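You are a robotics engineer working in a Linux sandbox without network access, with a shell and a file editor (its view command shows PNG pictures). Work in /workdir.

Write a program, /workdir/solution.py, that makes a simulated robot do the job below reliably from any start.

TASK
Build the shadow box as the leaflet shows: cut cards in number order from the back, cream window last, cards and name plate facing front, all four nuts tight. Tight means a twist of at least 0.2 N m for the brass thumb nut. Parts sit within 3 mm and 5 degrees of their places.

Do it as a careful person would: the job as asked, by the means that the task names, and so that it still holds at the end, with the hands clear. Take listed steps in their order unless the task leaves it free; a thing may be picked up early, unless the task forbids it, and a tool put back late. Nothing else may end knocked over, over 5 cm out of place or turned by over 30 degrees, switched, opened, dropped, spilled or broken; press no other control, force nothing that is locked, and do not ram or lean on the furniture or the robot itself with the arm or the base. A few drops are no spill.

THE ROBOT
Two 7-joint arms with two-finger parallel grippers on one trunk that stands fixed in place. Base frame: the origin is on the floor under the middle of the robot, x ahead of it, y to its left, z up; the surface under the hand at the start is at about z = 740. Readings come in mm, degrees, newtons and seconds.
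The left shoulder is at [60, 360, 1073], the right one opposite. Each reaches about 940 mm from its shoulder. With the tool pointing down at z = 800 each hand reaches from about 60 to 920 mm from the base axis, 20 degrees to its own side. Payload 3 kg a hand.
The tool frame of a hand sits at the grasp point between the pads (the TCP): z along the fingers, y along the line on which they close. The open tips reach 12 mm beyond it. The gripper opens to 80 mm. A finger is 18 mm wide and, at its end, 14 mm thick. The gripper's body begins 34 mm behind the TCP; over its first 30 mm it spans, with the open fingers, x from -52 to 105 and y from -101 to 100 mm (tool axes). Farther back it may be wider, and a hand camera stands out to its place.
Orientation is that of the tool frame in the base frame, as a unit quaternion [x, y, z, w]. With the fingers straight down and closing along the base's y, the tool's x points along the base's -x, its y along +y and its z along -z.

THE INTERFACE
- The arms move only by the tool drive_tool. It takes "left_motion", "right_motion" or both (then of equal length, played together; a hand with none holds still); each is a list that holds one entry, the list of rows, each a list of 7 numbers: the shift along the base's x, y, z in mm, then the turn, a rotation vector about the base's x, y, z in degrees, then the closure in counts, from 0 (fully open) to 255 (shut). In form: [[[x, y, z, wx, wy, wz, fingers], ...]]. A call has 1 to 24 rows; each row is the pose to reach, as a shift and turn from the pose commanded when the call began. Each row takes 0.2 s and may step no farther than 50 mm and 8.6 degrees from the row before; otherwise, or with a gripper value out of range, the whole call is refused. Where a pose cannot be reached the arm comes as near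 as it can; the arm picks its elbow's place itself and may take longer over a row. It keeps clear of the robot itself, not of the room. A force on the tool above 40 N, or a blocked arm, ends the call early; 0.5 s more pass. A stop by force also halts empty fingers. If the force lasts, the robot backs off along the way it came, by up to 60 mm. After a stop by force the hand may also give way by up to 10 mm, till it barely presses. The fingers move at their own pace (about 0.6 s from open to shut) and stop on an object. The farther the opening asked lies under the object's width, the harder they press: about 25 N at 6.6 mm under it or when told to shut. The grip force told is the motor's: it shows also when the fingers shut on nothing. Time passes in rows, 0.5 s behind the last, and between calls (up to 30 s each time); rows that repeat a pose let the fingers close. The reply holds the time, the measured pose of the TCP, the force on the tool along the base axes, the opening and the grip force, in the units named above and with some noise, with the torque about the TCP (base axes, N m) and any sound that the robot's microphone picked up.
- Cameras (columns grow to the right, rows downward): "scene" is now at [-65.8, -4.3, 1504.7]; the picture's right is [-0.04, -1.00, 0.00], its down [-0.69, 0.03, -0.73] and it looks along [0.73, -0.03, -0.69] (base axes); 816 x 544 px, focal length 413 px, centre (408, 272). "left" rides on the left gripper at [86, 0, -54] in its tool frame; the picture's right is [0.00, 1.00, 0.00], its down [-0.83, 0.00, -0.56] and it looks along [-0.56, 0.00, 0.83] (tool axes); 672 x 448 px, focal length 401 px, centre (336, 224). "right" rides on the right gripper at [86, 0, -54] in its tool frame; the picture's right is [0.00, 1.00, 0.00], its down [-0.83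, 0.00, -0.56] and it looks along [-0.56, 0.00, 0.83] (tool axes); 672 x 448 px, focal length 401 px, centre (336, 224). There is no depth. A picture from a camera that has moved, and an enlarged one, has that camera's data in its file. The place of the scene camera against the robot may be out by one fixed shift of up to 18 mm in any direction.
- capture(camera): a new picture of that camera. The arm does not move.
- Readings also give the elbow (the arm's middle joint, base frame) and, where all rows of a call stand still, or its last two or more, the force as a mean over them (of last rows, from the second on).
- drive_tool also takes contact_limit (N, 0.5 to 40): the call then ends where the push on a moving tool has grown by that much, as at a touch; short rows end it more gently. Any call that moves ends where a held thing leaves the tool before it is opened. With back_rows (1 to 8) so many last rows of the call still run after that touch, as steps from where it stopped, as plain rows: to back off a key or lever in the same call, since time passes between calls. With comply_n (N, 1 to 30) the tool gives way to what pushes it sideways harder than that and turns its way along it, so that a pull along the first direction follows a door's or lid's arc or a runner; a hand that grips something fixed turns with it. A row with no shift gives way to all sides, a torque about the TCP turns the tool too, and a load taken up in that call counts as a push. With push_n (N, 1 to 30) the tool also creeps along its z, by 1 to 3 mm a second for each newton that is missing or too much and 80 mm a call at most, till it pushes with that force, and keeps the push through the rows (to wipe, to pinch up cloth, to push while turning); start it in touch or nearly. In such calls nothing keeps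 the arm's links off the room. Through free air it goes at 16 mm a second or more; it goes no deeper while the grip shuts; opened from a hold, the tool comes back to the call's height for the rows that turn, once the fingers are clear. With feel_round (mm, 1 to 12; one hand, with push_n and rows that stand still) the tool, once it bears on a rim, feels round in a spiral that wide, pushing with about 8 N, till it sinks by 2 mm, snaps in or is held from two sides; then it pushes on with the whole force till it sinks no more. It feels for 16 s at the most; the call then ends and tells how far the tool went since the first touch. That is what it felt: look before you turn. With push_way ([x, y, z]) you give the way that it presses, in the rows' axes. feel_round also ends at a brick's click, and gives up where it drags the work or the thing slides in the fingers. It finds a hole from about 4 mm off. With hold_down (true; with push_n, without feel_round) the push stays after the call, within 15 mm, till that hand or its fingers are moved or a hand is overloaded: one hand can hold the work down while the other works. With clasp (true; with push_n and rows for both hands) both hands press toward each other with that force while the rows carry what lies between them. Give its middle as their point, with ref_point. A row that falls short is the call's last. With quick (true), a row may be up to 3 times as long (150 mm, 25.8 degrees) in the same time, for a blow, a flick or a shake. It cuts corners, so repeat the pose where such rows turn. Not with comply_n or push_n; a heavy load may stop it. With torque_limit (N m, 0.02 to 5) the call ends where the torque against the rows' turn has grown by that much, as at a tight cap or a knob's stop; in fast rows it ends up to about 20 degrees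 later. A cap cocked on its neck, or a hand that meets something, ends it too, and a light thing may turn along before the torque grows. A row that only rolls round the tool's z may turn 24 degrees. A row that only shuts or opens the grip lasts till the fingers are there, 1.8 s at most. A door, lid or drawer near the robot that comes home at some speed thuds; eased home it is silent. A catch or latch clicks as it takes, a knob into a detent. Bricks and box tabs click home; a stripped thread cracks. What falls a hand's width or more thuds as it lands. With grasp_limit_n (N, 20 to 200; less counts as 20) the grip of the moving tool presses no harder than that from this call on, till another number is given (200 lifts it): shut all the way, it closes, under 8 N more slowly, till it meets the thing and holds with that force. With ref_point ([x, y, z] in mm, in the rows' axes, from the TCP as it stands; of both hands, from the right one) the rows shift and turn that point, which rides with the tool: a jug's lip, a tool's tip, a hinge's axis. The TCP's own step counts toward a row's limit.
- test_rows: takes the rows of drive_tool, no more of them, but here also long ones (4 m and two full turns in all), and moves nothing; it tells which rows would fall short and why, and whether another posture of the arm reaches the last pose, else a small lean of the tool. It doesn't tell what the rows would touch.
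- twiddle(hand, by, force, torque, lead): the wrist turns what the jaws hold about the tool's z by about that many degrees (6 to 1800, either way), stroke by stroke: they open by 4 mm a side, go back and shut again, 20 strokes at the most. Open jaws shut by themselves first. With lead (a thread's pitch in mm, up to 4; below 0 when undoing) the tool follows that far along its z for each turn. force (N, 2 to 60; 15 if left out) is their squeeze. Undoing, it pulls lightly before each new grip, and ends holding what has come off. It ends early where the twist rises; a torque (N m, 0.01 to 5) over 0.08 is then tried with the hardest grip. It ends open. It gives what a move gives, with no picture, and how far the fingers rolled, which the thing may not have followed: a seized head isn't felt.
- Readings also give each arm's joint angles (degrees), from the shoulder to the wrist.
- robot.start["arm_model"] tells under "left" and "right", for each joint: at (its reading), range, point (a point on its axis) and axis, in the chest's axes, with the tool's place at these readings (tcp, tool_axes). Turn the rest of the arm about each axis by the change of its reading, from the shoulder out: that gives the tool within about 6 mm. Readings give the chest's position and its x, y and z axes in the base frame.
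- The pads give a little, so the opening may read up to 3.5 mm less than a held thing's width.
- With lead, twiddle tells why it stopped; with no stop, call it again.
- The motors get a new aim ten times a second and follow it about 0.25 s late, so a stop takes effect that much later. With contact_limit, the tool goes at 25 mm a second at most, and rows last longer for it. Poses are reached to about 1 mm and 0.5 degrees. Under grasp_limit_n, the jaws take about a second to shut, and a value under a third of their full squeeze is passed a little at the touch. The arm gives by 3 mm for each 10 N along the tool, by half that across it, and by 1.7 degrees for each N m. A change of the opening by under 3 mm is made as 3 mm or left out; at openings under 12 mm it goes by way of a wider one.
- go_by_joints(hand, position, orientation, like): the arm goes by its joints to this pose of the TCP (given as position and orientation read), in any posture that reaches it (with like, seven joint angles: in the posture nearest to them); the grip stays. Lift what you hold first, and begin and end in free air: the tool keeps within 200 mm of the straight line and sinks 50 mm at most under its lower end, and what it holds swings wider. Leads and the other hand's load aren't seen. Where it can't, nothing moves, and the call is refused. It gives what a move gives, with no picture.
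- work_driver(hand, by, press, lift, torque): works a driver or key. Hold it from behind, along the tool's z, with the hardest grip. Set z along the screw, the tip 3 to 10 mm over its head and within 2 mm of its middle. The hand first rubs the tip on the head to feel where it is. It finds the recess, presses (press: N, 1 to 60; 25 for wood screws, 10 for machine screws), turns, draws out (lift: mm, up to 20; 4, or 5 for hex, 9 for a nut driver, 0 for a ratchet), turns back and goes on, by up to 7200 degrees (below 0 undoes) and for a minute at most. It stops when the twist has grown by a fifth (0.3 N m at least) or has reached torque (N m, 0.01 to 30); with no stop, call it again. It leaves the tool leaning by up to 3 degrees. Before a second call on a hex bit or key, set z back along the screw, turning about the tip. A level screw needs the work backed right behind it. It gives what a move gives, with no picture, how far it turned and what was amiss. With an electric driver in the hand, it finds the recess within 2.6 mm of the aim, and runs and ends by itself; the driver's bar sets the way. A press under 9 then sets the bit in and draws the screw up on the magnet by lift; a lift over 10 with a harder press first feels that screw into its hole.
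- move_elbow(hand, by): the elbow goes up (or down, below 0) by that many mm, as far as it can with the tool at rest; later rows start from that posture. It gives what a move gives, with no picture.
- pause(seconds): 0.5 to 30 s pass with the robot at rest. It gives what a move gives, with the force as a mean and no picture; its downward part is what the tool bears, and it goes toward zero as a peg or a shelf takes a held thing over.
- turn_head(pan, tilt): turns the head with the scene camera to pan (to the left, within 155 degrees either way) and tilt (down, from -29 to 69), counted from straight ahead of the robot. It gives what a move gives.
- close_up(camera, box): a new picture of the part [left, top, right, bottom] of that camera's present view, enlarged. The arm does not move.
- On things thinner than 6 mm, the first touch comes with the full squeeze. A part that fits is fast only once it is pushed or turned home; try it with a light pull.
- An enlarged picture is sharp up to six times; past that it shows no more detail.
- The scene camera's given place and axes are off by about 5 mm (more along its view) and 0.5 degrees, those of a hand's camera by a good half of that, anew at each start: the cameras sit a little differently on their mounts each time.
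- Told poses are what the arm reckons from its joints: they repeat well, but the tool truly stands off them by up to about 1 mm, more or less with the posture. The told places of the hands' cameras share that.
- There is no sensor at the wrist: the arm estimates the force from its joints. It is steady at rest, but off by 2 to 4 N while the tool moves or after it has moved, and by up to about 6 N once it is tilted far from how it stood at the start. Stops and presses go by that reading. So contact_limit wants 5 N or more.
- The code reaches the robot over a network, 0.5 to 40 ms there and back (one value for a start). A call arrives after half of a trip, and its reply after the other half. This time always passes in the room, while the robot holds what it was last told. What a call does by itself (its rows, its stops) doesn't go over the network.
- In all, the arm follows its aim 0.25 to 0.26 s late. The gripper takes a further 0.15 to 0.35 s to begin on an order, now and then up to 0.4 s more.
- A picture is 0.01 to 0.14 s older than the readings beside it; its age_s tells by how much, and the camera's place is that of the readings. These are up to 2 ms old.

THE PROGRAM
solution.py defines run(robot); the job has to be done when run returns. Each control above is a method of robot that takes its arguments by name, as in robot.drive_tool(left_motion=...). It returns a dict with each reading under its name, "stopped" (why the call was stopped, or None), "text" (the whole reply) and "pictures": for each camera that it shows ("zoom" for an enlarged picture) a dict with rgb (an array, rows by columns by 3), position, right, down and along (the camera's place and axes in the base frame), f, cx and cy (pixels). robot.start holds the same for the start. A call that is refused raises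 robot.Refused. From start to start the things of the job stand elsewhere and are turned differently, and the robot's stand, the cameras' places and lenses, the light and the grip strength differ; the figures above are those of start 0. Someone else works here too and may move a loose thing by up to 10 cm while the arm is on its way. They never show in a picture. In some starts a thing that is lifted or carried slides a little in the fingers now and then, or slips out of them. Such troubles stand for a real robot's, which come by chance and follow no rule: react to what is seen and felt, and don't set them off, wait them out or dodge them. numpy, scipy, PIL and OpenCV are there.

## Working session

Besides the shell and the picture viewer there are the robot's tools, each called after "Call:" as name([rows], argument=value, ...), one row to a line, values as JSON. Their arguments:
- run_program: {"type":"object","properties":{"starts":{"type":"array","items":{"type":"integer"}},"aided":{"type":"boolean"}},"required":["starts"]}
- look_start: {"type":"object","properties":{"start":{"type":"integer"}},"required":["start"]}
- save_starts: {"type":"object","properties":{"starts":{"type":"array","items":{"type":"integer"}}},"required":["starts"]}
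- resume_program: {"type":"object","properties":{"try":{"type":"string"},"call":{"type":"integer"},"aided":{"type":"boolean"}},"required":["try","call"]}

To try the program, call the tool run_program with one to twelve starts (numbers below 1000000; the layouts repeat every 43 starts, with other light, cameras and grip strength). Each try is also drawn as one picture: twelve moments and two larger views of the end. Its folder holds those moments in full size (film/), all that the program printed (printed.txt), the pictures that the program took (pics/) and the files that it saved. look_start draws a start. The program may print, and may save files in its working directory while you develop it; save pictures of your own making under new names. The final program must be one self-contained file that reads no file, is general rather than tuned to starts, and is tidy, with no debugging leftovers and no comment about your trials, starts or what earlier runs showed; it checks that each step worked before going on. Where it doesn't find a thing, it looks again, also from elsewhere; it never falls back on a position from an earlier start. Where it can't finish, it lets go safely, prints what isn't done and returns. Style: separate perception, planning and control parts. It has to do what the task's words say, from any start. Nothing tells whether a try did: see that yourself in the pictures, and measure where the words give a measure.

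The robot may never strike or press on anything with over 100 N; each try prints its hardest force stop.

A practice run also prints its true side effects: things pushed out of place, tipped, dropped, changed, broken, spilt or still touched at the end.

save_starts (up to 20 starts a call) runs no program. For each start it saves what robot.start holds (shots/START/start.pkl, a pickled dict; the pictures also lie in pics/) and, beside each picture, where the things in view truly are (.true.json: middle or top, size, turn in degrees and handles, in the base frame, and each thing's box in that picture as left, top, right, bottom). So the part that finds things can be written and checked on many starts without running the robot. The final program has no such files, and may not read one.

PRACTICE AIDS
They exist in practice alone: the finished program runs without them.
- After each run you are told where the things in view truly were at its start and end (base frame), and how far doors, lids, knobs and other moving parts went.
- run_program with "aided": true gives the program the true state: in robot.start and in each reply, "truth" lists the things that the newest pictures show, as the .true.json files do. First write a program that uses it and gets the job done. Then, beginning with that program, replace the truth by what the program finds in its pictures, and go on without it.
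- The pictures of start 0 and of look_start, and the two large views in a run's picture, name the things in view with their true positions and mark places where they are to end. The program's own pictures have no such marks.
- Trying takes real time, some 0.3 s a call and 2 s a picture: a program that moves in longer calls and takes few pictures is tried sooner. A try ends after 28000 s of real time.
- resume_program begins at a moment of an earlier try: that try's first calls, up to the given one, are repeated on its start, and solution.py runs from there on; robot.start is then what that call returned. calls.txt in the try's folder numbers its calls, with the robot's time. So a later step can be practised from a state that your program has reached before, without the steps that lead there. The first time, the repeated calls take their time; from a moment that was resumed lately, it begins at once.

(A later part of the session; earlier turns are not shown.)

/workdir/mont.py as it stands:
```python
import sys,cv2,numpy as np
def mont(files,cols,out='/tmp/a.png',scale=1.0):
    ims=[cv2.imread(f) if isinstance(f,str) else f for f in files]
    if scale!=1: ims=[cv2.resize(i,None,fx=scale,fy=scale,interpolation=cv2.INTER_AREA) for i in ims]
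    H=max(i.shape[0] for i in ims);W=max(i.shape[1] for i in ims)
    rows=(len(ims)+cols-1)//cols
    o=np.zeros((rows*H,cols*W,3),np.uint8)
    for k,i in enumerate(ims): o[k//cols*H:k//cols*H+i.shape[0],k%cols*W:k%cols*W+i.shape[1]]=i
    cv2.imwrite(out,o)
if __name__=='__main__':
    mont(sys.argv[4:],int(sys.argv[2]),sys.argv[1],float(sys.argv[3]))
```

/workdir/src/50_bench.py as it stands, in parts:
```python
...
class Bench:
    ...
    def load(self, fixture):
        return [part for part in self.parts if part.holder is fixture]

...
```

Call:
run_program(starts=[3,27,35], aided=true)

```text
start 3: the program ran to its end; ended at 476 s after 211 calls; force stops 0; side effects: none; picture: runs/058_start3/film.png
truly, at the start (base frame, mm): shadow box base middle [760.0, -83.0, 814.0], turned -89.0 degrees; grooved side middle [765.0, 72.0, 808.0], turned 90.0 degrees; grooved side middle [765.0, -469.0, 814.0], turned -90.0 degrees; blue cut card middle [837.0, 187.0, 807.0], turned -90.0 degrees; yellow cut card middle [672.0, 187.0, 807.0], turned -90.0 degrees; purple cut card middle [767.0, 187.0, 807.0], turned -90.0 degrees; teal cut card middle [885.0, 187.0, 807.0], turned -90.0 degrees; beige cut card middle [720.0, 187.0, 807.0], turned -90.0 degrees; brown cut card middle [814.0, 187.0, 807.0], turned -90.0 degrees; red cut card middle [649.0, 187.0, 807.0], turned -90.0 degrees; white cut card middle [743.0, 187.0, 807.0], turned -90.0 degrees; pink cut card middle [861.0, 187.0, 807.0], turned -90.0 degrees; green cut card middle [696.0, 187.0, 808.0], turned -90.0 degrees; cream window card middle [790.0, 187.0, 808.0], turned -90.0 degrees; clear top plate middle [813.0, -338.0, 784.0], turned -90.0 degrees; brass name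 plate middle [660.0, -338.0, 769.0], turned -90.0 degrees
truly, at the end (base frame, mm): shadow box base middle [480.0, -88.0, 814.0], turned -89.0 degrees; grooved side middle [487.0, -5.0, 818.0], turned 91.0 degrees; grooved side middle [549.0, -262.0, 764.0], turned -89.0 degrees; blue cut card middle [837.0, 187.0, 807.0], turned -90.0 degrees; yellow cut card middle [672.0, 187.0, 807.0], turned -90.0 degrees; purple cut card middle [767.0, 187.0, 807.0], turned -90.0 degrees; teal cut card middle [885.0, 187.0, 807.0], turned -90.0 degrees; beige cut card middle [720.0, 187.0, 807.0], turned -90.0 degrees; brown cut card middle [814.0, 187.0, 807.0], turned -90.0 degrees; red cut card middle [649.0, 187.0, 807.0], turned -90.0 degrees; white cut card middle [743.0, 187.0, 807.0], turned -90.0 degrees; pink cut card middle [861.0, 187.0, 807.0], turned -90.0 degrees; green cut card middle [696.0, 187.0, 808.0], turned -90.0 degrees; cream window card middle [790.0, 187.0, 808.0], turned -90.0 degrees; clear top plate middle [813.0, -338.0, 784.0], turned -90.0 degrees; brass name plate middle [660.0, -338.0, 769.0], turned -90.0 degrees
3  0.    0.    0.    0.04]
       base 0.87 [ 0.26 -0.5   0.    0.    0.    0.05]
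       rack 0.96 [-0.16 -0.24  0.    0.    0.    0.07]
       tray 0.87 [ 0.4  -0.49  0.    0.    0.    0.04]
[177 t=378] _adopt right side base [ 488.89 -175.72  849.47    0.61   -0.85 -179.62] support 0.27 best 0.15 -> 0.15
Trying again: the right side is nowhere that the fingers could take it from.
[177 t=378] SETBACK the right side is nowhere that the fingers could take it from
[190 t=411] measure ['0181_scene', '0183_right', '0185_right', '0187_right', '0189_right'] sway [ 0.24 -0.08 -0.25] [ 0.33  0.33 -0.35]
       right side 0.28 [ 0.2  -0.21  0.    0.    0.   -0.02]
       base 0.84 [-0.07  0.09  0.    0.    0.    0.03]
       rack 0.97 [ 0.05  0.05  0.    0.    0.   -0.08]
       tray 0.95 [-0.17  0.2   0.    0.    0.   -0.02]
[190 t=411] _adopt right side base [ 488.61 -176.37  853.76    0.61   -0.15 -179.34] support 0.31 best 0.28 -> 0.28
[201 t=447] measure ['0191_scene', '0193_right', '0195_right', '0197_right', '0199_right'] sway [-0.03  0.02 -0.55] [0.22 0.13 0.  ]
       right side 0.27 [ 0.19 -0.3   0.    0.    0.   -0.02]
       base 0.71 [-0.07  0.39  0.    0.    0.   -0.07]
       rack 0.0 [ 0. -0.  0.  0.  0. -0.]
       tray 0.93 [-0.15  0.29  0.    0.    0.   -0.02]
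[201 t=447] _adopt right side base [ 488.16 -176.33  852.94    0.48   -0.06 -179.7 ] support 0.29 best 0.27 -> 0.27
[211 t=476] measure ['0202_scene', '0204_right', '0206_right', '0208_right', '0210_right'] sway [ 0.2  -0.06 -0.15] [-0.12 -0.19 -0.07]
       right side 0.2 [-0.35  0.47  0.    0.    0.    0.03]
       base 0.87 [ 0.02 -0.46  0.    0.    0.    0.05]
       rack 0.94 [-0.14 -0.02  0.    0.    0.    0.06]
       tray 0.86 [ 0.28 -0.45  0.    0.    0.    0.03]
[211 t=476] _adopt right side base [ 488.99 -176.39  858.65   -0.14   -1.03 -179.47] support 0.29 best 0.20 -> 0.20
Traceback (most recent call last):
  File "solution.py", line 2266, in run
    b.persist(b.install,s); P.drop=None
    ~~~~~~~~~^^^^^^^^^^^^^
  File "solution.py", line 2203, in persist
    _p(self,action,*a); mark(name)
    ~~^^^^^^^^^^^^^^^^
  File "solution.py", line 1670, in persist
    return action(*arguments)
  File "solution.py", line 1877, in install
    self.search(step)
    ~~~~~~~~~~~^^^^^^
  File "solution.py", line 1786, in search
    raise Setback(f"the {part.name} is nowhere that the fingers could take it from")
<run_path>.Setback: the right side is nowhere that the fingers could take it from

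start 27: the program ran to its end; ended at 314 s after 133 calls; force stops 0; side effects: none; picture: runs/058_start27/film.png
truly, at the start (base frame, mm): shadow box base middle [627.0, -109.0, 814.0], turned 0.0 degrees; grooved side middle [665.0, 72.0, 808.0], turned 90.0 degrees; grooved side middle [665.0, -469.0, 814.0], turned -90.0 degrees; blue cut card middle [737.0, 187.0, 807.0], turned -90.0 degrees; yellow cut card middle [572.0, 187.0, 807.0], turned -90.0 degrees; purple cut card middle [667.0, 187.0, 807.0], turned -90.0 degrees; teal cut card middle [785.0, 187.0, 807.0], turned -90.0 degrees; beige cut card middle [620.0, 187.0, 807.0], turned -90.0 degrees; brown cut card middle [714.0, 187.0, 807.0], turned -90.0 degrees; red cut card middle [549.0, 187.0, 807.0], turned -90.0 degrees; white cut card middle [643.0, 187.0, 807.0], turned -90.0 degrees; pink cut card middle [761.0, 187.0, 807.0], turned -90.0 degrees; green cut card middle [596.0, 187.0, 808.0], turned -90.0 degrees; cream window card middle [690.0, 187.0, 808.0], turned -90.0 degrees; clear top plate middle [713.0, -338.0, 784.0], turned -90.0 degrees; brass name plate middle [560.0, -338.0, 769.0], turned -90.0 degrees
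truly, at the end (base frame, mm): shadow box base middle [480.0, -91.0, 814.0], turned -90.0 degrees; grooved side middle [530.0, 58.0, 792.0], turned 88.0 degrees; grooved side middle [665.0, -469.0, 814.0], turned -90.0 degrees; blue cut card middle [737.0, 187.0, 807.0], turned -90.0 degrees; yellow cut card middle [573.0, 187.0, 807.0], turned -90.0 degrees; purple cut card middle [667.0, 187.0, 807.0], turned -90.0 degrees; teal cut card middle [785.0, 187.0, 807.0], turned -90.0 degrees; beige cut card middle [620.0, 187.0, 807.0], turned -90.0 degrees; brown cut card middle [714.0, 187.0, 807.0], turned -90.0 degrees; red cut card middle [549.0, 187.0, 807.0], turned -90.0 degrees; white cut card middle [643.0, 187.0, 807.0], turned -90.0 degrees; pink cut card middle [761.0, 187.0, 807.0], turned -90.0 degrees; green cut card middle [596.0, 187.0, 808.0], turned -90.0 degrees; cream window card middle [690.0, 187.0, 808.0], turned -90.0 degrees; clear top plate middle [713.0, -338.0, 784.0], turned -90.0 degrees; brass name plate middle [560.0, -338.0, 769.0], turned -90.0 degrees
0.   0.2 ]
       rack 0.71 [0.1  0.06 0.   0.   0.   0.07]
       tray 0.94 [0.76 0.28 0.   0.   0.   0.05]
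[97 t=207] _adopt left side base [489.8   -0.83 832.4    0.02  -0.42  -0.92] support 0.27 best 0.32 -> 0.32
[108 t=242] measure ['0098_scene', '0100_left', '0102_left', '0104_left', '0106_left'] sway [ 0.06  0.11 -0.29] [-0.44 -0.11  0.52]
       left side 0.3 [-0.21  0.04  0.    0.    0.   -0.07]
       base 0.59 [-0.12 -0.29  0.    0.    0.   -0.2 ]
       rack 0.81 [-0.08  0.04  0.    0.    0.   -0.07]
       tray 0.93 [-0.62 -0.2   0.    0.    0.   -0.03]
[108 t=242] _adopt left side base [489.21  -3.34 777.04  -0.47  -0.39  -1.1 ] support 0.25 best 0.30 -> 0.30
Trying again: the left side is nowhere that the fingers could take it from.
[108 t=242] SETBACK the left side is nowhere that the fingers could take it from
[113 t=262] POSTURE drive_tool left [10.1, 14.3, 33.8, 113.7, -9.7, 54.8, 118.6] [194.1, 288.9, 1362.1] [499.9, -39.0, 1000.2]
[122 t=278] measure ['0112_scene', '0114_left', '0116_left', '0118_left', '0120_left'] sway [-0.29  0.13 -0.18] [-0.22  0.02  0.22]
       left side 0.31 [ 0.1  -0.19  0.    0.    0.    0.07]
       base 0.54 [0.   0.13 0.   0.   0.   0.17]
       rack 0.71 [-0.03 -0.19  0.    0.    0.    0.07]
       tray 0.93 [0.48 0.08 0.   0.   0.   0.04]
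[122 t=278] _adopt left side base [489.87  -1.3  814.17  -0.3   -0.55  -0.96] support 0.19 best 0.31 -> 0.31
[133 t=314] measure ['0123_scene', '0125_left', '0127_left', '0129_left', '0131_left'] sway [ 0.04  0.04 -0.28] [-0.63  0.04  0.4 ]
       left side 0.32 [ 0.04  0.2   0.    0.    0.   -0.07]
       base 0.61 [ 0.09 -0.18  0.    0.    0.   -0.2 ]
       rack 0.8 [ 0.16  0.2   0.    0.    0.   -0.07]
       tray 0.94 [-0.34 -0.1   0.    0.    0.   -0.04]
[133 t=314] _adopt left side base [489.24   1.18 843.57   0.23   0.68  -0.28] support 0.29 best 0.32 -> 0.32
Traceback (most recent call last):
  File "solution.py", line 2266, in run
    b.persist(b.install,s); P.drop=None
    ~~~~~~~~~^^^^^^^^^^^^^
  File "solution.py", line 2203, in persist
    _p(self,action,*a); mark(name)
    ~~^^^^^^^^^^^^^^^^
  File "solution.py", line 1670, in persist
    return action(*arguments)
  File "solution.py", line 1877, in install
    self.search(step)
    ~~~~~~~~~~~^^^^^^
  File "solution.py", line 1786, in search
    raise Setback(f"the {part.name} is nowhere that the fingers could take it from")
<run_path>.Setback: the left side is nowhere that the fingers could take it from

start 35: the program ran to its end; ended at 711 s after 421 calls; force stops 0; side effects: none; picture: runs/058_start35/film.png
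truly, at the start (base frame, mm): shadow box base middle [647.0, -138.0, 814.0], turned -79.0 degrees; grooved side middle [665.0, 22.0, 808.0], turned 90.0 degrees; grooved side middle [665.0, -519.0, 814.0], turned -90.0 degrees; blue cut card middle [737.0, 137.0, 807.0], turned -90.0 degrees; yellow cut card middle [572.0, 137.0, 807.0], turned -90.0 degrees; purple cut card middle [667.0, 137.0, 807.0], turned -90.0 degrees; teal cut card middle [785.0, 137.0, 807.0], turned -90.0 degrees; beige cut card middle [620.0, 137.0, 807.0], turned -90.0 degrees; brown cut card middle [714.0, 137.0, 807.0], turned -90.0 degrees; red cut card middle [549.0, 137.0, 807.0], turned -90.0 degrees; white cut card middle [643.0, 137.0, 807.0], turned -90.0 degrees; pink cut card middle [761.0, 137.0, 807.0], turned -90.0 degrees; green cut card middle [596.0, 137.0, 808.0], turned -90.0 degrees; cream window card middle [690.0, 137.0, 808.0], turned -90.0 degrees; clear top plate middle [713.0, -388.0, 784.0], turned -90.0 degrees; brass name plate middle [560.0, -388.0, 769.0], turned -90.0 degrees
truly, at the end (base frame, mm): shadow box base middle [481.0, -140.0, 814.0], turned -90.0 degrees; grooved side middle [489.0, -55.0, 818.0], turned 90.0 degrees; grooved side middle [489.0, -224.0, 818.0], turned -90.0 degrees; blue cut card middle [544.0, -140.0, 817.0], turned -90.0 degrees; yellow cut card middle [533.0, -139.0, 817.0], turned -90.0 degrees; purple cut card middle [665.0, 139.0, 814.0], turned -90.0 degrees; teal cut card middle [511.0, -140.0, 817.0], turned -90.0 degrees; beige cut card middle [501.0, -140.0, 817.0], turned -90.0 degrees; brown cut card middle [710.0, 137.0, 807.0], turned -90.0 degrees; red cut card middle [549.0, 137.0, 807.0], turned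 -90.0 degrees; white cut card middle [644.0, 137.0, 807.0], turned -90.0 degrees; pink cut card middle [761.0, 137.0, 807.0], turned -90.0 degrees; green cut card middle [597.0, 137.0, 807.0], turned -90.0 degrees; cream window card middle [691.0, 137.0, 807.0], turned -90.0 degrees; clear top plate middle [713.0, -387.0, 784.0], turned -90.0 degrees; brass name plate middle [560.0, -388.0, 769.0], turned -90.0 degrees
764.25  -0.17  17.09  -0.23] support 0.70 best 0.88 -> 0.88
[399 t=667] RESULT    399 beige truth ([634.0, 145.0, 820.0], -90.0, 15) found (array([635., 145., 820.]), 0, 16, 'rack')
[402 t=685] track rack () ['0401_scene', '0402_left'] 0.96 [667.47 137.2    0.04] moved [0.14 0.18 0.07] 0.3s
[402 t=685] measure ['0401_scene', '0402_left'] sway [-0.12  0.17 -0.24] [ 0.45 -0.22  0.71]
       beige card 5 0.93 [-0.15  0.26  0.03  0.02 -0.09 -0.13]
       rack 0.96 [ 0.18  0.2   0.    0.    0.   -0.01]
       purple card 3 0.4 [ 0.18  0.2   0.01  0.   -0.   -0.01]
       white card 8 0.96 [ 0.04  0.34  0.15  0.01  0.11 -0.02]
[404 t=689] feel limit 8 left 0.2 force [-0.6 -2.1  0.9] at [648.4 119.  875.3]
[408 t=694] grip [(1.2, 27.3)]
[413 t=700] track base () ['0412_scene', '0413_left'] 0.95 [ 488.96 -138.93   -0.16] moved [-0.82  0.46 -0.09] 0.2s
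[413 t=700] measure ['0412_scene', '0413_left'] sway [-0.35 -0.38 -0.42] [ 0.03 -0.09  0.3 ]
       beige card 5 0.96 [-0.5   1.04 -0.35  0.28  0.55  0.04]
       base 0.94 [0.43 0.05 0.   0.   0.   0.04]
       left side 0.97 [-0.22  0.12  0.24 -0.04  0.05  0.  ]
       right side 0.96 [-0.23  0.23  0.16  0.13  0.02  0.04]
[415 t=704] feel limit 7 left -0.7 force [-0.6 -0.2 -0.1] at [ 500.6 -165.5  971.3]
[416 t=708] feel limit 10.0 left 0.2 force [-1.4 -0.2 -0.1] at [ 500.3 -165.5  875.2]
[421 t=711] track base () ['0420_scene', '0421_left'] 0.89 [ 489.68 -139.37   -0.04] moved [ 0.29 -0.49  0.08] 0.5s
[421 t=711] measure ['0420_scene', '0421_left'] sway [-0.14  0.12  0.13] [ 0.15 -0.01  0.2 ]
       beige card 5 0.95 [ 0.39  0.04 -0.55 -0.03  0.07 -0.09]
       base 0.87 [-0.57  0.24  0.    0.    0.   -0.06]
       left side 0.98 [-0.06  0.15 -0.04 -0.02  0.03  0.08]
       right side 0.97 [ 0.29 -0.47 -0.02 -0.06 -0.01 -0.17]
[421 t=711] MARK install6
   173 blue truth ([720.0, 166.0, 820.0], -90.0, 16) found (array([720., 166., 819.]), 0, 16, 'rack')
blue card 1 drop 155 ok
   223 yellow truth ([587.0, 162.0, 820.0], -90.0, 15) found (array([587., 162., 821.]), 0, 15, 'rack')
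yellow card 2 drop 107 ok
   274 purple truth ([682.0, 171.0, 820.0], -90.0, 14) found (array([682., 171., 821.]), 0, 15, 'rack')
purple card 3 drop 135 FAILED the purple card 3 does not go in
   350 teal truth ([783.0, 164.0, 816.0], -90.0, 7) found (array([783., 164., 815.]), 0, 7, 'rack')
teal card 4 drop 150 ok
   399 beige truth ([634.0, 145.0, 820.0], -90.0, 15) found (array([635., 145., 820.]), 0, 16, 'rack')
beige card 5 drop 52 ok
```

```bash
cd /workdir/runs; grep -n "SETBACK\|will drop\|grip \|_adopt left side table\|_adopt right side table" 058_start3/printed.txt 058_start27/printed.txt | cut -c1-200; echo; sed -n '/RESULT    274/,/MARK fail4/p' 058_start35/printed.txt | cut -c1-200 | head -70; ls 058_start3/pics | tail -12; ls 058_start27/pics | tail -12
```

```text
058_start3/printed.txt:58:[36 t=72] grip [(5.8, 30.4), (5.8, 29.5)]
058_start3/printed.txt:67:[48 t=94] will drop left side after 243 of 408
058_start3/printed.txt:68:[51 t=97] grip [(24.1, 30.0)]
058_start3/printed.txt:71:[55 t=102] SETBACK the held thing left the tool (practice)
058_start3/printed.txt:79:[71 t=128] _adopt left side table [595.9   56.95 757.38 -20.74   5.09 178.5 ] support 0.65 best 0.31 -> 0.65
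058_start3/printed.txt:80:[71 t=128] _adopt left side table [595.89  63.32 757.19  -0.02 -13.22   0.15] support 0.98 best 0.65 -> 0.98
058_start3/printed.txt:87:[79 t=157] grip [(24.1, 29.5)]
058_start3/printed.txt:106:[99 t=185] will drop right side after 261 of 534
058_start3/printed.txt:107:[102 t=188] grip [(24.1, 29.9)]
058_start3/printed.txt:110:[106 t=194] SETBACK the held thing left the tool (practice)
058_start3/printed.txt:130:[143 t=281] SETBACK the right side is nowhere that the fingers could take it from
058_start3/printed.txt:150:[177 t=378] SETBACK the right side is nowhere that the fingers could take it from
058_start27/printed.txt:58:[36 t=73] grip [(5.8, 36.0), (5.8, 35.8)]
058_start27/printed.txt:71:[49 t=100] will drop left side after 186 of 314
058_start27/printed.txt:72:[52 t=102] grip [(24.0, 36.1)]
058_start27/printed.txt:75:[56 t=108] SETBACK the held thing left the tool (practice)
058_start27/printed.txt:91:[83 t=171] SETBACK the left side is nowhere that the fingers could take it from
058_start27/printed.txt:106:[108 t=242] SETBACK the left side is nowhere that the fingers could take it from

[274 t=479] RESULT    274 purple truth ([682.0, 171.0, 820.0], -90.0, 14) found (array([682., 171., 821.]), 0, 15, 'rack')
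[277 t=495] track rack () ['0276_scene', '0277_left'] 0.96 [667.11 137.35  -0.02] moved [-0.24  0.39  0.02] 0.2s
[277 t=495] measure ['0276_scene', '0277_left'] sway [-0.07  0.14  0.08] [ 0.82  0.06 -0.04]
       purple card 3 0.81 [ 0.56 -0.16 -0.21  0.   -0.16  0.06]
       rack 0.97 [ 0.62 -0.08  0.    0.    0.    0.01]
       brown card 6 0.99 [-0.45 -0.03  0.3  -0.03  0.81 -0.04]
       cream window 0.92 [ 0.16 -0.16 -0.41 -0.06  0.68 -0.05]
[279 t=500] feel limit 8 left -0.4 force [ 0.7 -1.1  0. ] at [695.4 119.8 875.7]
[283 t=504] grip [(1.2, 26.9)]
[288 t=510] track base () ['0287_scene', '0288_left'] 0.94 [ 489.2  -139.02   -0.11] moved [-0.75  0.39 -0.07] 0.1s
[288 t=510] measure ['0287_scene', '0288_left'] sway [-0.26 -0.24 -0.65] [-0.13 -0.01  0.45]
       purple card 3 0.97 [-0.03  1.03 -1.26  0.37  0.21 -0.15]
       base 0.92 [ 0.18 -0.07  0.    0.    0.   -0.01]
       left side 0.95 [-0.22  0.06  0.37 -0.01 -0.03  0.03]
       right side 0.97 [-0.14  0.32  0.15  0.08  0.04  0.06]
[290 t=514] STOPPED drive_tool stopped in row 8 (left hand): the force on the tool changed by as much as was asked; the commanded pose now li [521.8, -185.7, 988.6] [380.2, -500.6, 999.7]
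[291 t=515] STOPPED drive_tool stopped in row 4 (left hand): the force on the tool changed by as much as was asked; the commanded pose now li [522.2, -186.8, 987.7] [380.2, -500.5, 999.7]
[291 t=515] feel limit 7 left 14.6 force [-1.7 -1.5  1. ] at [ 522.2 -186.8  987.7]
Trying again: the purple card 3 does not go in.
[291 t=515] SETBACK the purple card 3 does not go in
[297 t=518] track base () ['0296_scene', '0297_left'] 0.96 [ 489.43 -138.95   -0.14] moved [ 0.04  0.13 -0.02] 0.1s
[297 t=518] measure ['0296_scene', '0297_left'] sway [-0.29 -0.38 -0.63] [-0.25 -0.06  0.51]
       purple card 3 0.97 [ 0.43  3.04  1.91  1.7  -0.28  0.03]
       base 0.91 [-0.08 -0.21  0.    0.    0.    0.  ]
       left side 0.97 [-0.   -0.15 -0.1  -0.01 -0.01 -0.04]
       right side 0.96 [ 0.06  0.1   0.02 -0.06  0.03  0.01]
[299 t=522] STOPPED drive_tool stopped in row 8 (left hand): the force on the tool changed by as much as was asked; the commanded pose now li [521.3, -187.4, 986.4] [380.2, -500.5, 999.7]
[300 t=523] STOPPED drive_tool stopped in row 3 (left hand): the force on the tool changed by as much as was asked; the commanded pose now li [521.0, -187.0, 986.9] [380.1, -500.6, 999.7]
[300 t=523] feel limit 7 left 14.1 force [0.7 0.1 0.7] at [ 521.  -187.   986.9]
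Trying again: the purple card 3 does not go in.
[300 t=523] SETBACK the purple card 3 does not go in
[306 t=526] track base () ['0305_scene', '0306_left'] 0.96 [ 489.58 -139.01   -0.12] moved [0.23 0.15 0.01] 0.1s
[306 t=526] measure ['0305_scene', '0306_left'] sway [-0.15 -0.13 -0.08] [-0.13 -0.09  0.44]
       purple card 3 0.93 [-0.48  2.22  1.3   1.21  0.28 -0.  ]
       base 0.91 [-0.24 -0.08  0.    0.    0.   -0.04]
       left side 0.97 [-0.15 -0.17 -0.05 -0.    0.02 -0.  ]
       right side 0.97 [ 0.28  0.02  0.04 -0.01 -0.04 -0.03]
[308 t=530] STOPPED drive_tool stopped in row 7 (left hand): the force on the tool changed by as much as was asked; the commanded pose now li [521.3, -185.4, 988.3] [380.2, -500.7, 999.5]
[309 t=531] STOPPED drive_tool stopped in row 3 (left hand): the force on the tool changed by as much as was asked; the commanded pose now li [520.0, -185.6, 988.3] [380.2, -500.5, 999.7]
[309 t=531] feel limit 7 left 15.7 force [-0.2 -0.1  1.8] at [ 520.  -185.6  988.3]
[309 t=531] MARK fail4
231_right.json
231_right.png
234_zoom.json
234_zoom.png
237_right.json
237_right.png
239_right.json
239_right.png
241_right.json
241_right.png
243_right.json
243_right.png
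145_left.json
145_left.png
148_zoom.json
148_zoom.png
151_left.json
151_left.png
153_left.json
153_left.png
155_left.json
155_left.png
157_left.json
157_left.png
```

```bash
cd /workdir; cat src/40_finding.py
```

```text
# ======================================================================================
# Perception, part 2: finding the kit on the cutting mat
# ======================================================================================

MAT, DARK_WOOD, LIGHT_WOOD, IVORY = (70, 102, 88), (102, 71, 52), (160, 117, 73), (170, 165, 150)
MAP_CELL = 4.0
MAP_XS, MAP_YS = np.arange(200, 1150, MAP_CELL), np.arange(-900, 700, MAP_CELL)

# How a fixture looks from above: colour, weight, and the patch's extent in x and y.
FOOTPRINTS = {
    "tray": [(LIGHT_WOOD, 2.0, (-192, -80), (-110, 105)), (MAT, 1.0, (-222, -202), (-150, 105)),
             (LIGHT_WOOD, 0.5, (-80, 80), (-105, 105)), (LIGHT_WOOD, -0.5, (-180, 0), (115, 130)),
             (MAT, 0.5, (-190, -140), (-175, -155))],
    "base": [(DARK_WOOD, 2.0, (-96, 80), (-103, 103)), (DARK_WOOD, -2.4, (-116, 100), (-123, 123)),
             (DARK_WOOD, 1.8, (-100, 84), (-107, 107))],
    "rack": [(LIGHT_WOOD, 1.0, (-150, -118), (-135, 92)), (MAT, 1.0, (-178, -158), (-135, 92)),
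             (MAT, -1.5, (-118, 130), (-135, 92)), (MAT, 0.5, (-150, -70), (100, 125)),
             (MAT, 0.3, (-150, -110), (-160, -142)), (LIGHT_WOOD, 0.3, (-118, -70), (-135, -85))],
}


def likeness(colours, reference, shading=0.3):
    """How alike colours are (0 to 1); brightness counts less than hue."""
    ratio = np.log((np.asarray(colours, float) + 8) / (np.asarray(reference, float) + 8))
    brightness = ratio.mean(axis=-1)
    hue = norm(ratio - brightness[..., None], axis=-1)
    return np.exp(-0.5 * ((brightness / shading) ** 2 + (hue / 0.16) ** 2))


def mat_balance(colours):
    """The gains that give the mat, which is the green among these colours, its own colour."""
    green = colours[colours[..., 1] > 1.15 * colours[..., 0]]
    return MAT / np.median(green, axis=0) if len(green) else np.ones(3)


class TableMap:
    """The table as seen from above, with colours balanced on the green mat."""

    def __init__(self, view):
        xs, ys = np.meshgrid(MAP_XS, MAP_YS, indexing="ij")
        pixels = view.project(np.dstack([xs, ys, np.full(xs.shape, TABLE_Z + 20)]))
        colours = view.sample(pixels)
        self.free = view.contains(pixels)
        self.balance = mat_balance(colours[self.free])
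        self.colours = colours * self.balance

    @staticmethod
    def cells(pose, xs, ys, origin):
        corners = apply(pose, [(x, y, 0) for x, y in zip(np.repeat(xs, 2), ys + ys[::-1])])
        return np.round((corners[:, 1::-1] - origin) / MAP_CELL).astype(np.int32)

    def find(self, name, yaws):
        """The pose at which a fixture's footprint fits best; its area is then struck out."""
        patches, half = FOOTPRINTS[name], 70
        layers = {colour: (likeness(self.colours, colour) * self.free).astype(np.float32)
                  for colour, *_ in patches}
        best, pose = -np.inf, None
        for yaw in yaws:
            score = 0.0
            for colour, weight, xs, ys in patches:
                kernel = np.zeros((2 * half + 1,) * 2, np.float32)
                cv2.fillConvexPoly(kernel, self.cells(twist(yaw=yaw), xs, ys, -half * MAP_CELL), 1)
                score += weight * cv2.filter2D(layers[colour], -1, kernel / kernel.sum(),
                                               borderType=cv2.BORDER_CONSTANT)
            row, column = np.unravel_index(np.argmax(score), score.shape)
            if score[row, column] > best:
                best = score[row, column]
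                pose = twist(MAP_XS[row], MAP_YS[column], TABLE_Z, yaw=yaw)
        taken = np.zeros(self.free.shape, np.uint8)
        cv2.fillConvexPoly(taken, self.cells(pose, *patches[0][2:], (MAP_YS[0], MAP_XS[0])), 1)
        self.free &= taken == 0
        return pose


def colour_map(view, colour, shading):
    """How much each pixel looks like a colour (0 to 1)."""
    return np.minimum(likeness(view.image * mat_balance(view.image), colour, shading) / 0.75, 1)


def breed(merit, places, turns, spreads):
    """The pose with most merit, bred from the given ones by ever smaller random changes."""
    random = np.random.default_rng(0)
    for spread in spreads:
        parents = np.repeat(np.argsort(-merit(places, turns, spread))[:200], 25)
        noise = random.normal(0, spread, (2, len(parents), 3))
        noise[:, ::25] = 0
        places = places[parents] + noise[0]
        turns = turns[parents] * Rotation.from_rotvec(noise[1], degrees=True)
    return twist(*places[0], *turns[0].as_rotvec(degrees=True))


def find_wall(views, colour, spot, scene, half_size):
    """The middle of a standing slab near a spot, with the colour in it but not before its faces."""
    cell, size, corner = 5.0, (76, 76, 40), np.array([spot[0] - 190, spot[1] - 190, TABLE_Z])
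    cells = corner + cell * np.indices(size).reshape(3, -1).T
    votes, witnesses = 0.0, 0
    for view in views:
        pixels = view.project(cells)
        seen = view.contains(pixels) & (view.first_hits(cells, scene) >= 1)
        columns, rows = np.round(pixels.T).astype(int) * seen
        votes += seen * (colour_map(view, colour, 0.6)[rows, columns] - 0.8)
        witnesses += seen
    votes -= 0.4 * np.maximum(3 - witnesses, 0)
    votes[cells[:, 2] == TABLE_Z] = votes.min()
    inside = np.array(list(itertools.product(
        *[np.linspace(-half, half, max(2, round(half / 9))) for half in half_size])))
    points = np.vstack([inside * (0.95, 0.6, 0.9), inside * (0.95, 2.2, 0.9)])

    def merit(places, turns, _):
        index = (places[:, None] + points @ turns.inv().as_matrix() - corner) / cell
        met = map_coordinates(votes.reshape(size), np.moveaxis(index, -1, 0), order=1,
                              mode="nearest")
        return met @ np.repeat([1.0, -0.5], len(inside))

    random = np.random.default_rng(0)
    places = random.choice(cells[votes >= np.quantile(votes, 0.97)], 20000)
    angles = random.uniform(-1, 1, places.shape) * (180, 15, 15)
    return breed(merit, places, Rotation.from_euler("zyx", angles, degrees=True),
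                 np.geomspace(10, 1, 10))


class CardFinder:
    """Finds a card by the edges near its colour that no other thing accounts for."""

    PIVOT = np.array([0.0, 0.0, 70.0])

    def __init__(self, views, shape, colour, scene):
        self.points, self.tangents = shape.points[::7] - self.PIVOT, shape.tangents[::7]
        self.layers = []
        for view in views:
            weight = 0.2 + cv2.dilate(cv2.blur(colour_map(view, colour, 0.45), (2, 2)),
                                      np.ones((5, 5)))
            for body in scene:
                outline = Outline(view, body, scene)
                along = outline.normals[:, ::-1] * (1, -1) * outline.scale * body.shape.spacing / 2
                dashes = np.stack([outline.pixels - along, outline.pixels + along], axis=1)
                cv2.polylines(weight, dashes.round().astype(np.int32), False, 0.05, 5)
            self.layers.append((view, view.edge_maps * weight, view.depths(scene)))

    def merit(self, places, turns, spread):
        """For each pose, how much of the card's outline lies within `spread` mm of such edges."""
        points, tangents = [v @ turns.inv().as_matrix() for v in (self.points, self.tangents)]
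        points, total = points + places[:, None], 0.0
        for view, maps, depths in self.layers:
            local = apply(inv(view.pose), points)
            pixels = view.pixels(local)
            along = view.project(points + tangents) - pixels
            bins = orientation_bins(along[..., ::-1] * (1, -1))
            seen = view.contains(pixels)
            columns, rows = np.moveaxis(np.round(pixels).astype(int), -1, 0) * seen
            seen &= local[..., 2] < depths[rows, columns] + 2
            maps = widened(maps, 0.65 * spread * view.focal / np.median(norm(local[:, 0], axis=1)))
            total += (seen * (maps[bins, rows, columns] - 0.1)).sum(axis=1)
        return total

    def find(self, spot, base):
        """The best pose that stands near a spot or in the box's grooves, and its merit."""
        random, count = np.random.default_rng(0), 60000
        levels = [MAT_TOP, RACK_SLOTS[0][2, 3], RACK_TOP - 6] + 3 * [RACK_TOP]
        feet = np.c_[spot[:2] + random.uniform(-70, 70, (count, 2)),
                     TABLE_Z + random.choice(levels, count)]
        angles = np.c_[random.normal(0, 1, count), random.uniform(-42, 42, count),
                       random.normal(0, 4, count)]
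        in_box = list(itertools.product(GROOVES, [0], np.arange(BASE_TOP, ROD_TOP, 2)))
        feet[:len(in_box)], angles[:len(in_box)] = apply(base, in_box), (0, 0, heading(base))
        turns = Rotation.from_euler("xyz", angles, degrees=True)
        pose = breed(self.merit, feet + turns.apply(self.PIVOT), turns, np.geomspace(4, 0.4, 14))
        merit, = self.merit(pose[None, :3, 3], Rotation.from_matrix(pose[None, :3, :3]), 1.0)
        return pose @ twist(*-self.PIVOT), merit


def identify_cards(views, rack, balance):
    """For each card, the number of the rack's slot that holds it, told by tab and colour."""
    view = views[0]
    tabs = {tab for _, tab, _ in CARDS}
    evidence = np.zeros((len(CARDS), len(RACK_SLOTS)))
    for slot, seat in enumerate(RACK_SLOTS):
        crests = {tab: Body(crest_shape(tab), rack.pose @ seat,
                            (0.3, 0.5, 0.2, 0.1, 1.5, 0.2)) for tab in tabs}
        shares = {tab: fit(views, [crest], reaches=(2.5, 1.2, 0.6))[0]
                  for tab, crest in crests.items()}
        bar = np.array([[(-0.75, y, CARD_SHOULDER - 3) for y in range(-70, 71, 4)]])
        pixels = view.project(apply(crests[max(shares, key=shares.get)].pose, bar))
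        colour = np.median(view.sample(pixels)[0], axis=0) * balance
        for card, (_, tab, paint) in enumerate(CARDS):
            evidence[card, slot] = 3 * shares[tab] + likeness(colour, paint) ** 0.25
    return linear_sum_assignment(evidence, maximize=True)[1]
```

```bash
cd /workdir/runs; ls 058_start27/pics | sed -n 20,50p | tr '\n' ' '; ls 058_start3/pics | sed -n 50,90p | tr '\n' ' '; ls 058_start35/o | grep "028\|029\|030" | tr '\n' ' '
```

```text
019_left.png 021_left.json 021_left.png 026_right.json 026_right.png 029_right.json 029_right.png 031_right.json 031_right.png 034_right.json 034_right.png 037_zoom.json 037_zoom.png 041_left.json 041_left.png 042_right.json 042_right.png 053_zoom.json 053_zoom.png 059_zoom.json 059_zoom.png 060_left.json 060_left.png 072_scene.json 072_scene.png 079_zoom.json 079_zoom.png 081_left.json 081_left.png 084_left.json 084_left.png 082_left.png 084_left.json 084_left.png 087_left.json 087_left.png 092_zoom.json 092_zoom.png 093_left.json 093_left.png 102_zoom.json 102_zoom.png 103_left.json 103_left.png 113_zoom.json 113_zoom.png 114_left.json 114_left.png 117_zoom.json 117_zoom.png 118_right.json 118_right.png 129_scene.json 129_scene.png 135_zoom.json 135_zoom.png 137_right.json 137_right.png 140_right.json 140_right.png 142_right.json 142_right.png 144_right.json 144_right.png 147_zoom.json 147_zoom.png 150_right.json 150_right.png 152_right.json 152_right.png 154_right.json 154_right.png 0028_right_m.jpg 0287_scene_m.jpg 0288_left_m.jpg 0296_scene_m.jpg 0297_left_m.jpg 0305_scene_m.jpg 0306_left_m.jpg 
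```

```bash
cd /workdir; python3 mont.py /tmp/m1.png 2 1.0 runs/058_start27/pics/079_zoom.png runs/058_start27/pics/084_left.png runs/058_start3/pics/135_zoom.png runs/058_start3/pics/140_right.png; python3 mont.py /tmp/m2.png 2 1.0 runs/058_start35/o/0287_scene_m.jpg runs/058_start35/o/0288_left_m.jpg runs/058_start35/o/0296_scene_m.jpg runs/058_start35/o/0297_left_m.jpg
```

```text
(no output)
```

View /tmp/m1.png

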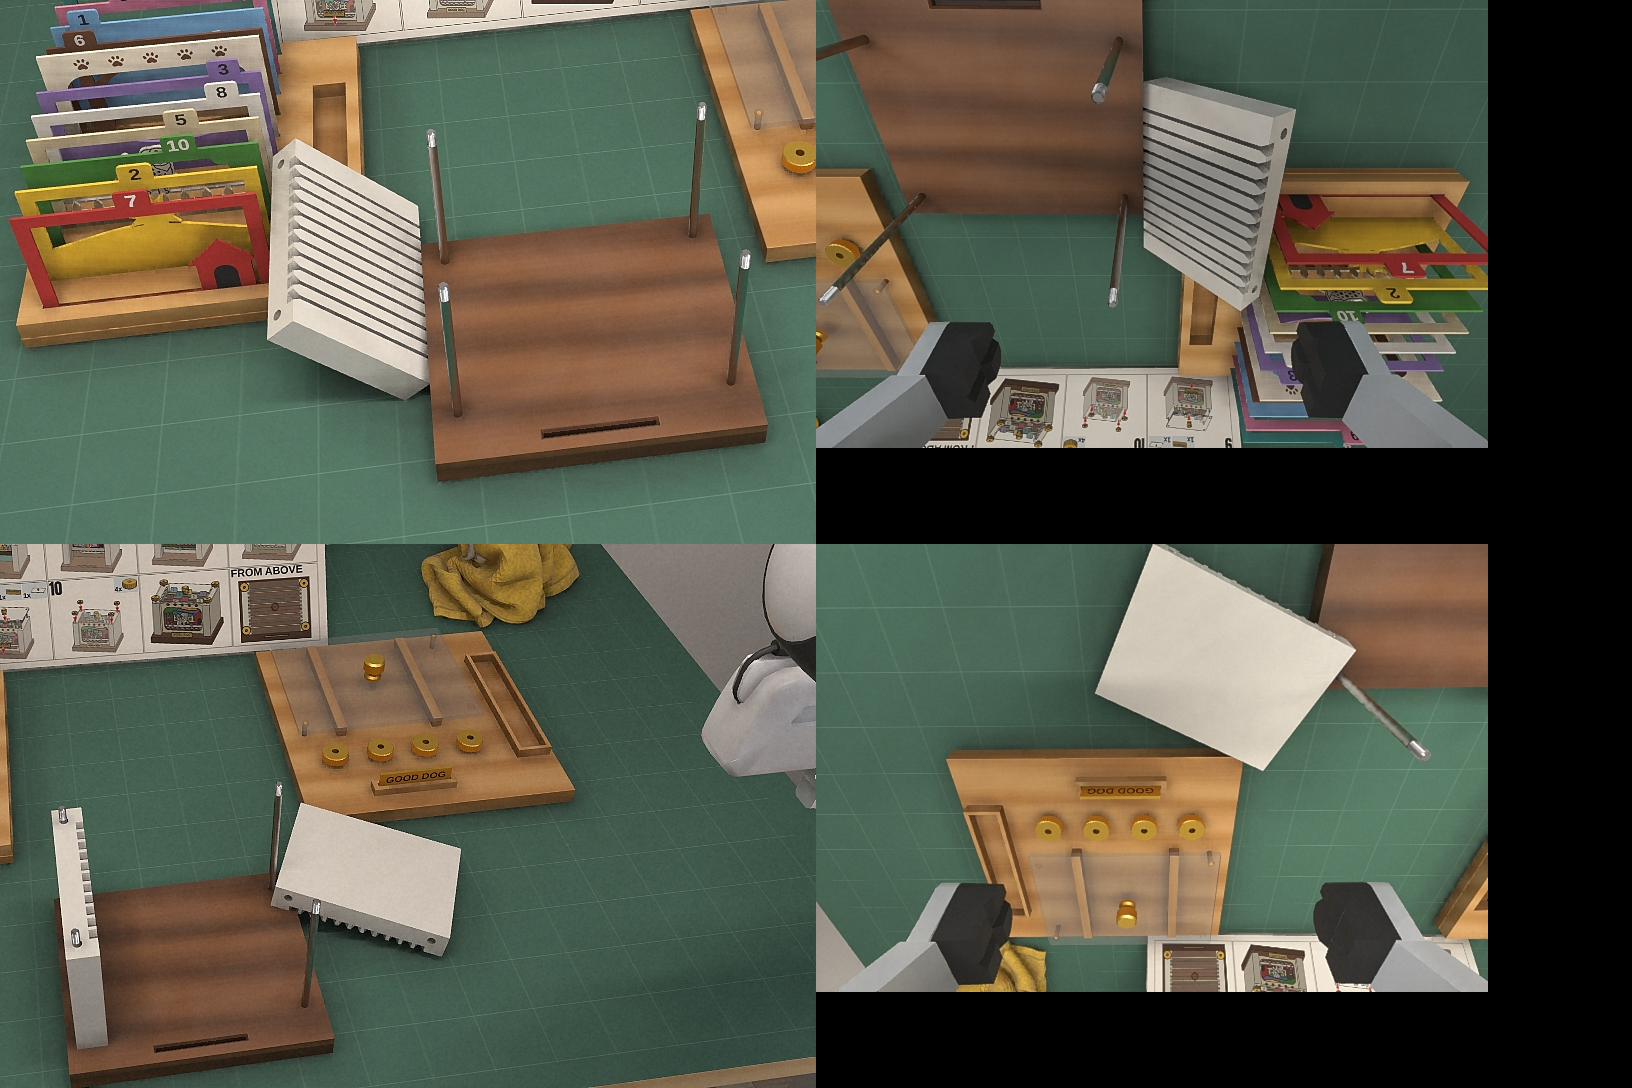

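View /tmp/m2.png

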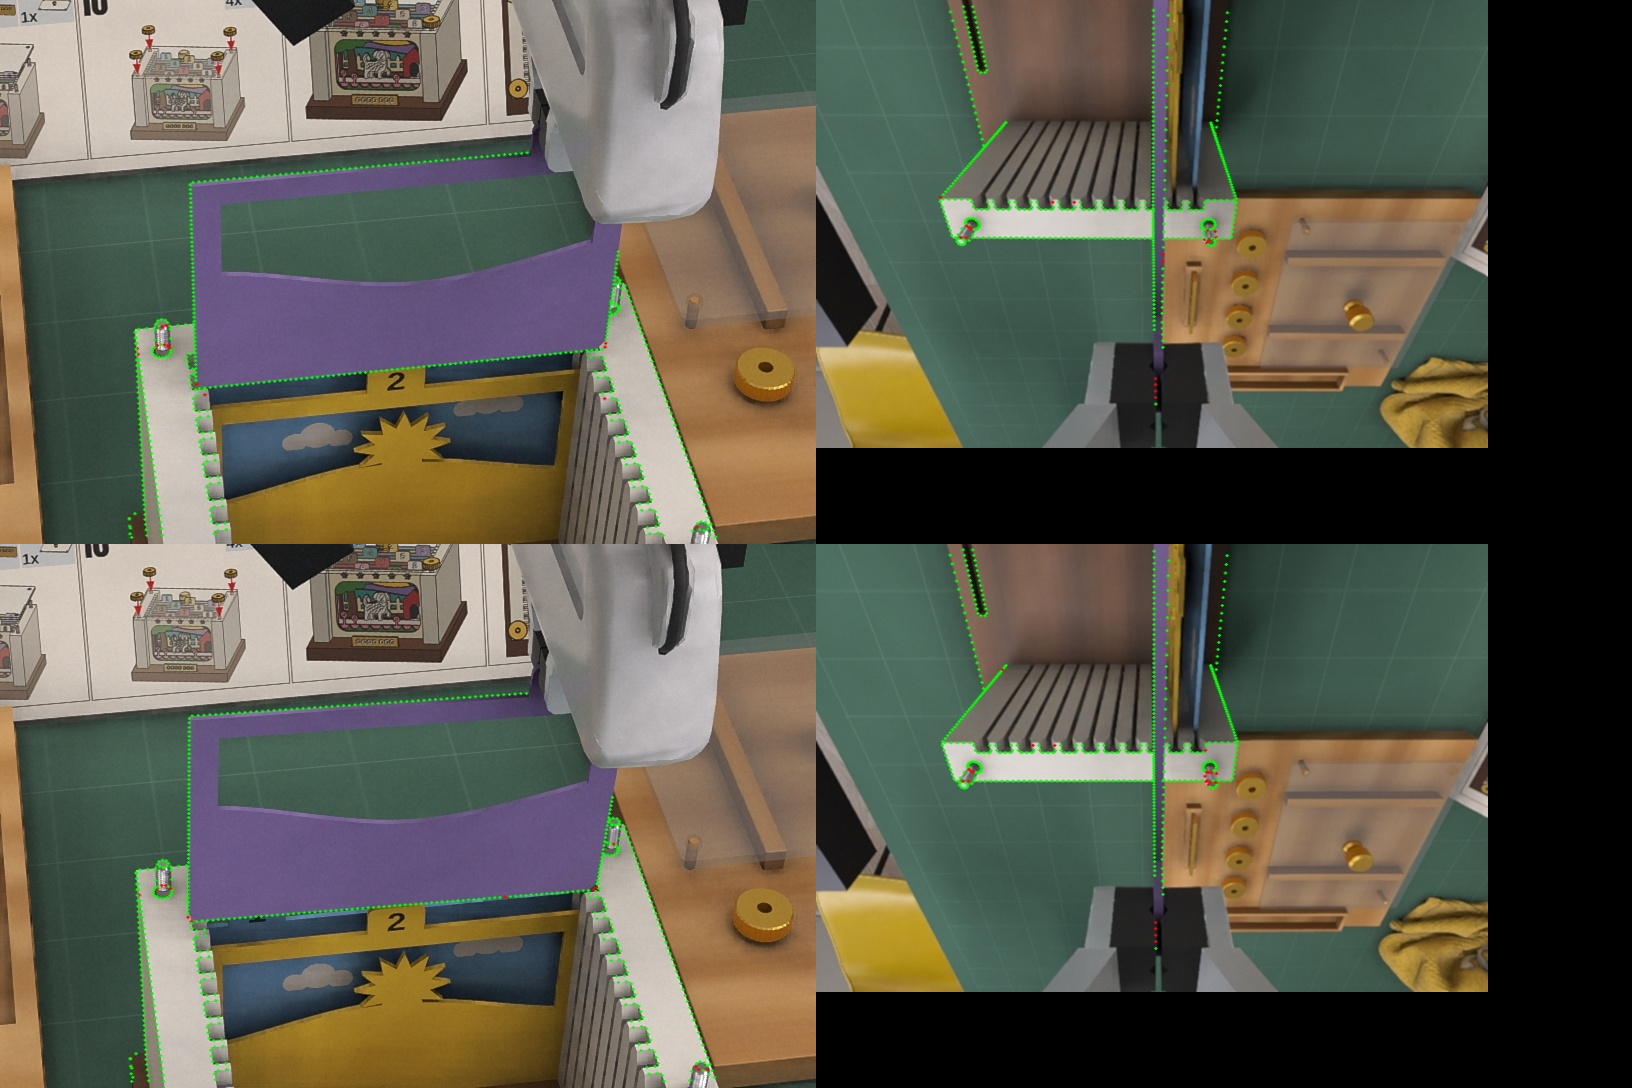

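```bash
cd /workdir; ls runs/058_start35/pics | grep "^3[0-4]" | grep png | tr '\n' ' '; python3 - <<'EOF'
import pickle,glob,numpy as np,cv2
np.set_printoptions(suppress=True,linewidth=200,precision=2)
from scipy.spatial.transform import Rotation as R
ims=[]
for f in sorted(glob.glob('runs/058_start35/v/02[89]*'))+sorted(glob.glob('runs/058_start35/v/03[01]*')):
    d=pickle.load(open(f,'rb')); s=d['state']
    aim,cl,pose,op=s['hands']['left']
    print(f,pose[:3,3],R.from_matrix(pose[:3,:3]).as_euler('zyx',degrees=True),cl,op, d['picture']['f'])
    for n in ('purple card 3','left side','right side'):
        print('    ',n,s['things'][n][0],s['things'][n][3][:3,3],R.from_matrix(s['things'][n][3][:3,:3]).as_rotvec(degrees=True))
    if d['picture']['f']<450 and 'scene' in f:
        im=cv2.imdecode(d['picture']['rgb'],1)[:,:,::-1]; p=d['picture']
        q=np.array([522,-139,874])-np.array(p['position']); u=p['cx']+p['f']*q@np.array(p['right'])/(q@np.array(p['along'])); v=p['cy']+p['f']*q@np.array(p['down'])/(q@np.array(p['along']))
        u,v=int(u),int(v); ims.append(cv2.resize(im[v-50:v+40,u-60:u+60],None,fx=7,fy=7,interpolation=cv2.INTER_CUBIC))
cv2.imwrite('/tmp/m1.png',np.hstack(ims[:2]))
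EOF
```

```text
300_left.png 302_left.png 304_left.png 306_left.png 311_zoom.png 312_left.png 323_zoom.png 324_left.png 328_scene.png 332_zoom.png 333_left.png 337_scene.png 341_zoom.png 342_left.png 346_scene.png runs/058_start35/v/0287_scene.pkl [ 523.6 -191.2  996.2] [-90.16  -0.16 179.68] 255 1.2 2309.4
     purple card 3 left [ 52.    0.  112.5] [-127.28 -127.28    0.  ]
     left side base [ 0.01 87.44 22.24] [0.06 0.02 0.05]
     right side base [  0.39 -86.4   21.97] [ -0.01  -0.01 179.97]
runs/058_start35/v/0288_left.pkl [ 523.6 -191.2  996.2] [-90.16  -0.16 179.68] 255 1.2 401.4
     purple card 3 left [ 52.    0.  112.5] [-127.28 -127.28    0.  ]
     left side base [ 0.01 87.44 22.24] [0.06 0.02 0.05]
     right side base [  0.39 -86.4   21.97] [ -0.01  -0.01 179.97]
runs/058_start35/v/0292_scene.pkl [ 522.2 -186.8  987.7] [-89.99   0.49 177.25] 255 1.2 384.9
     purple card 3 left [ 53.03  -0.03 113.76] [-126.82 -127.15    0.18]
     left side base [-0.41 87.56 22.61] [ 0.05 -0.01  0.09]
     right side base [  0.36 -86.66  22.12] [   0.07   -0.12 -179.97]
runs/058_start35/v/0296_scene.pkl [ 521.8 -190.7  997.5] [-90.16   0.16 179.51] 255 1.2 2300.9
     purple card 3 left [ 53.03  -0.03 113.76] [-126.82 -127.15    0.18]
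     left side base [-0.41 87.56 22.61] [ 0.05 -0.01  0.09]
     right side base [  0.36 -86.66  22.12] [   0.07   -0.12 -179.97]
runs/058_start35/v/0297_left.pkl [ 521.8 -190.7  997.5] [-90.16   0.16 179.51] 255 1.2 401.4
     purple card 3 left [ 53.03  -0.03 113.76] [-126.82 -127.15    0.18]
     left side base [-0.41 87.56 22.61] [ 0.05 -0.01  0.09]
     right side base [  0.36 -86.66  22.12] [   0.07   -0.12 -179.97]
runs/058_start35/v/0301_scene.pkl [ 521.  -187.   986.9] [-89.75   0.07 175.54] 255 1.2 384.9
     purple card 3 left [ 56.06   0.42 111.83] [-126.13 -126.41    2.35]
     left side base [-0.33 87.61 22.51] [ 0.04 -0.01  0.04]
     right side base [  0.37 -86.55  22.14] [   0.11   -0.03 -179.96]
runs/058_start35/v/0305_scene.pkl [ 522.4 -190.5  997.8] [-90.32   0.09 177.97] 255 1.2 2300.9
     purple card 3 left [ 56.06   0.42 111.83] [-126.13 -126.41    2.35]
     left side base [-0.33 87.61 22.51] [ 0.04 -0.01  0.04]
     right side base [  0.37 -86.55  22.14] [   0.11   -0.03 -179.96]
runs/058_start35/v/0306_left.pkl [ 522.4 -190.5  997.8] [-90.32   0.09 177.97] 255 1.2 401.4
     purple card 3 left [ 56.06   0.42 111.83] [-126.13 -126.41    2.35]
     left side base [-0.33 87.61 22.51] [ 0.04 -0.01  0.04]
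     right side base [  0.37 -86.55  22.14] [   0.11   -0.03 -179.96]
runs/058_start35/v/0310_scene.pkl [ 520.  -185.6  988.3] [-89.81   0.56 174.24] 255 1.2 384.9
     purple card 3 left [ 58.23  -0.06 110.45] [-125.38 -125.65    3.36]
     left side base [-0.29 87.52 22.46] [0.04 0.01 0.07]
     right side base [  0.39 -86.5   22.18] [   0.04   -0.02 -179.95]
```

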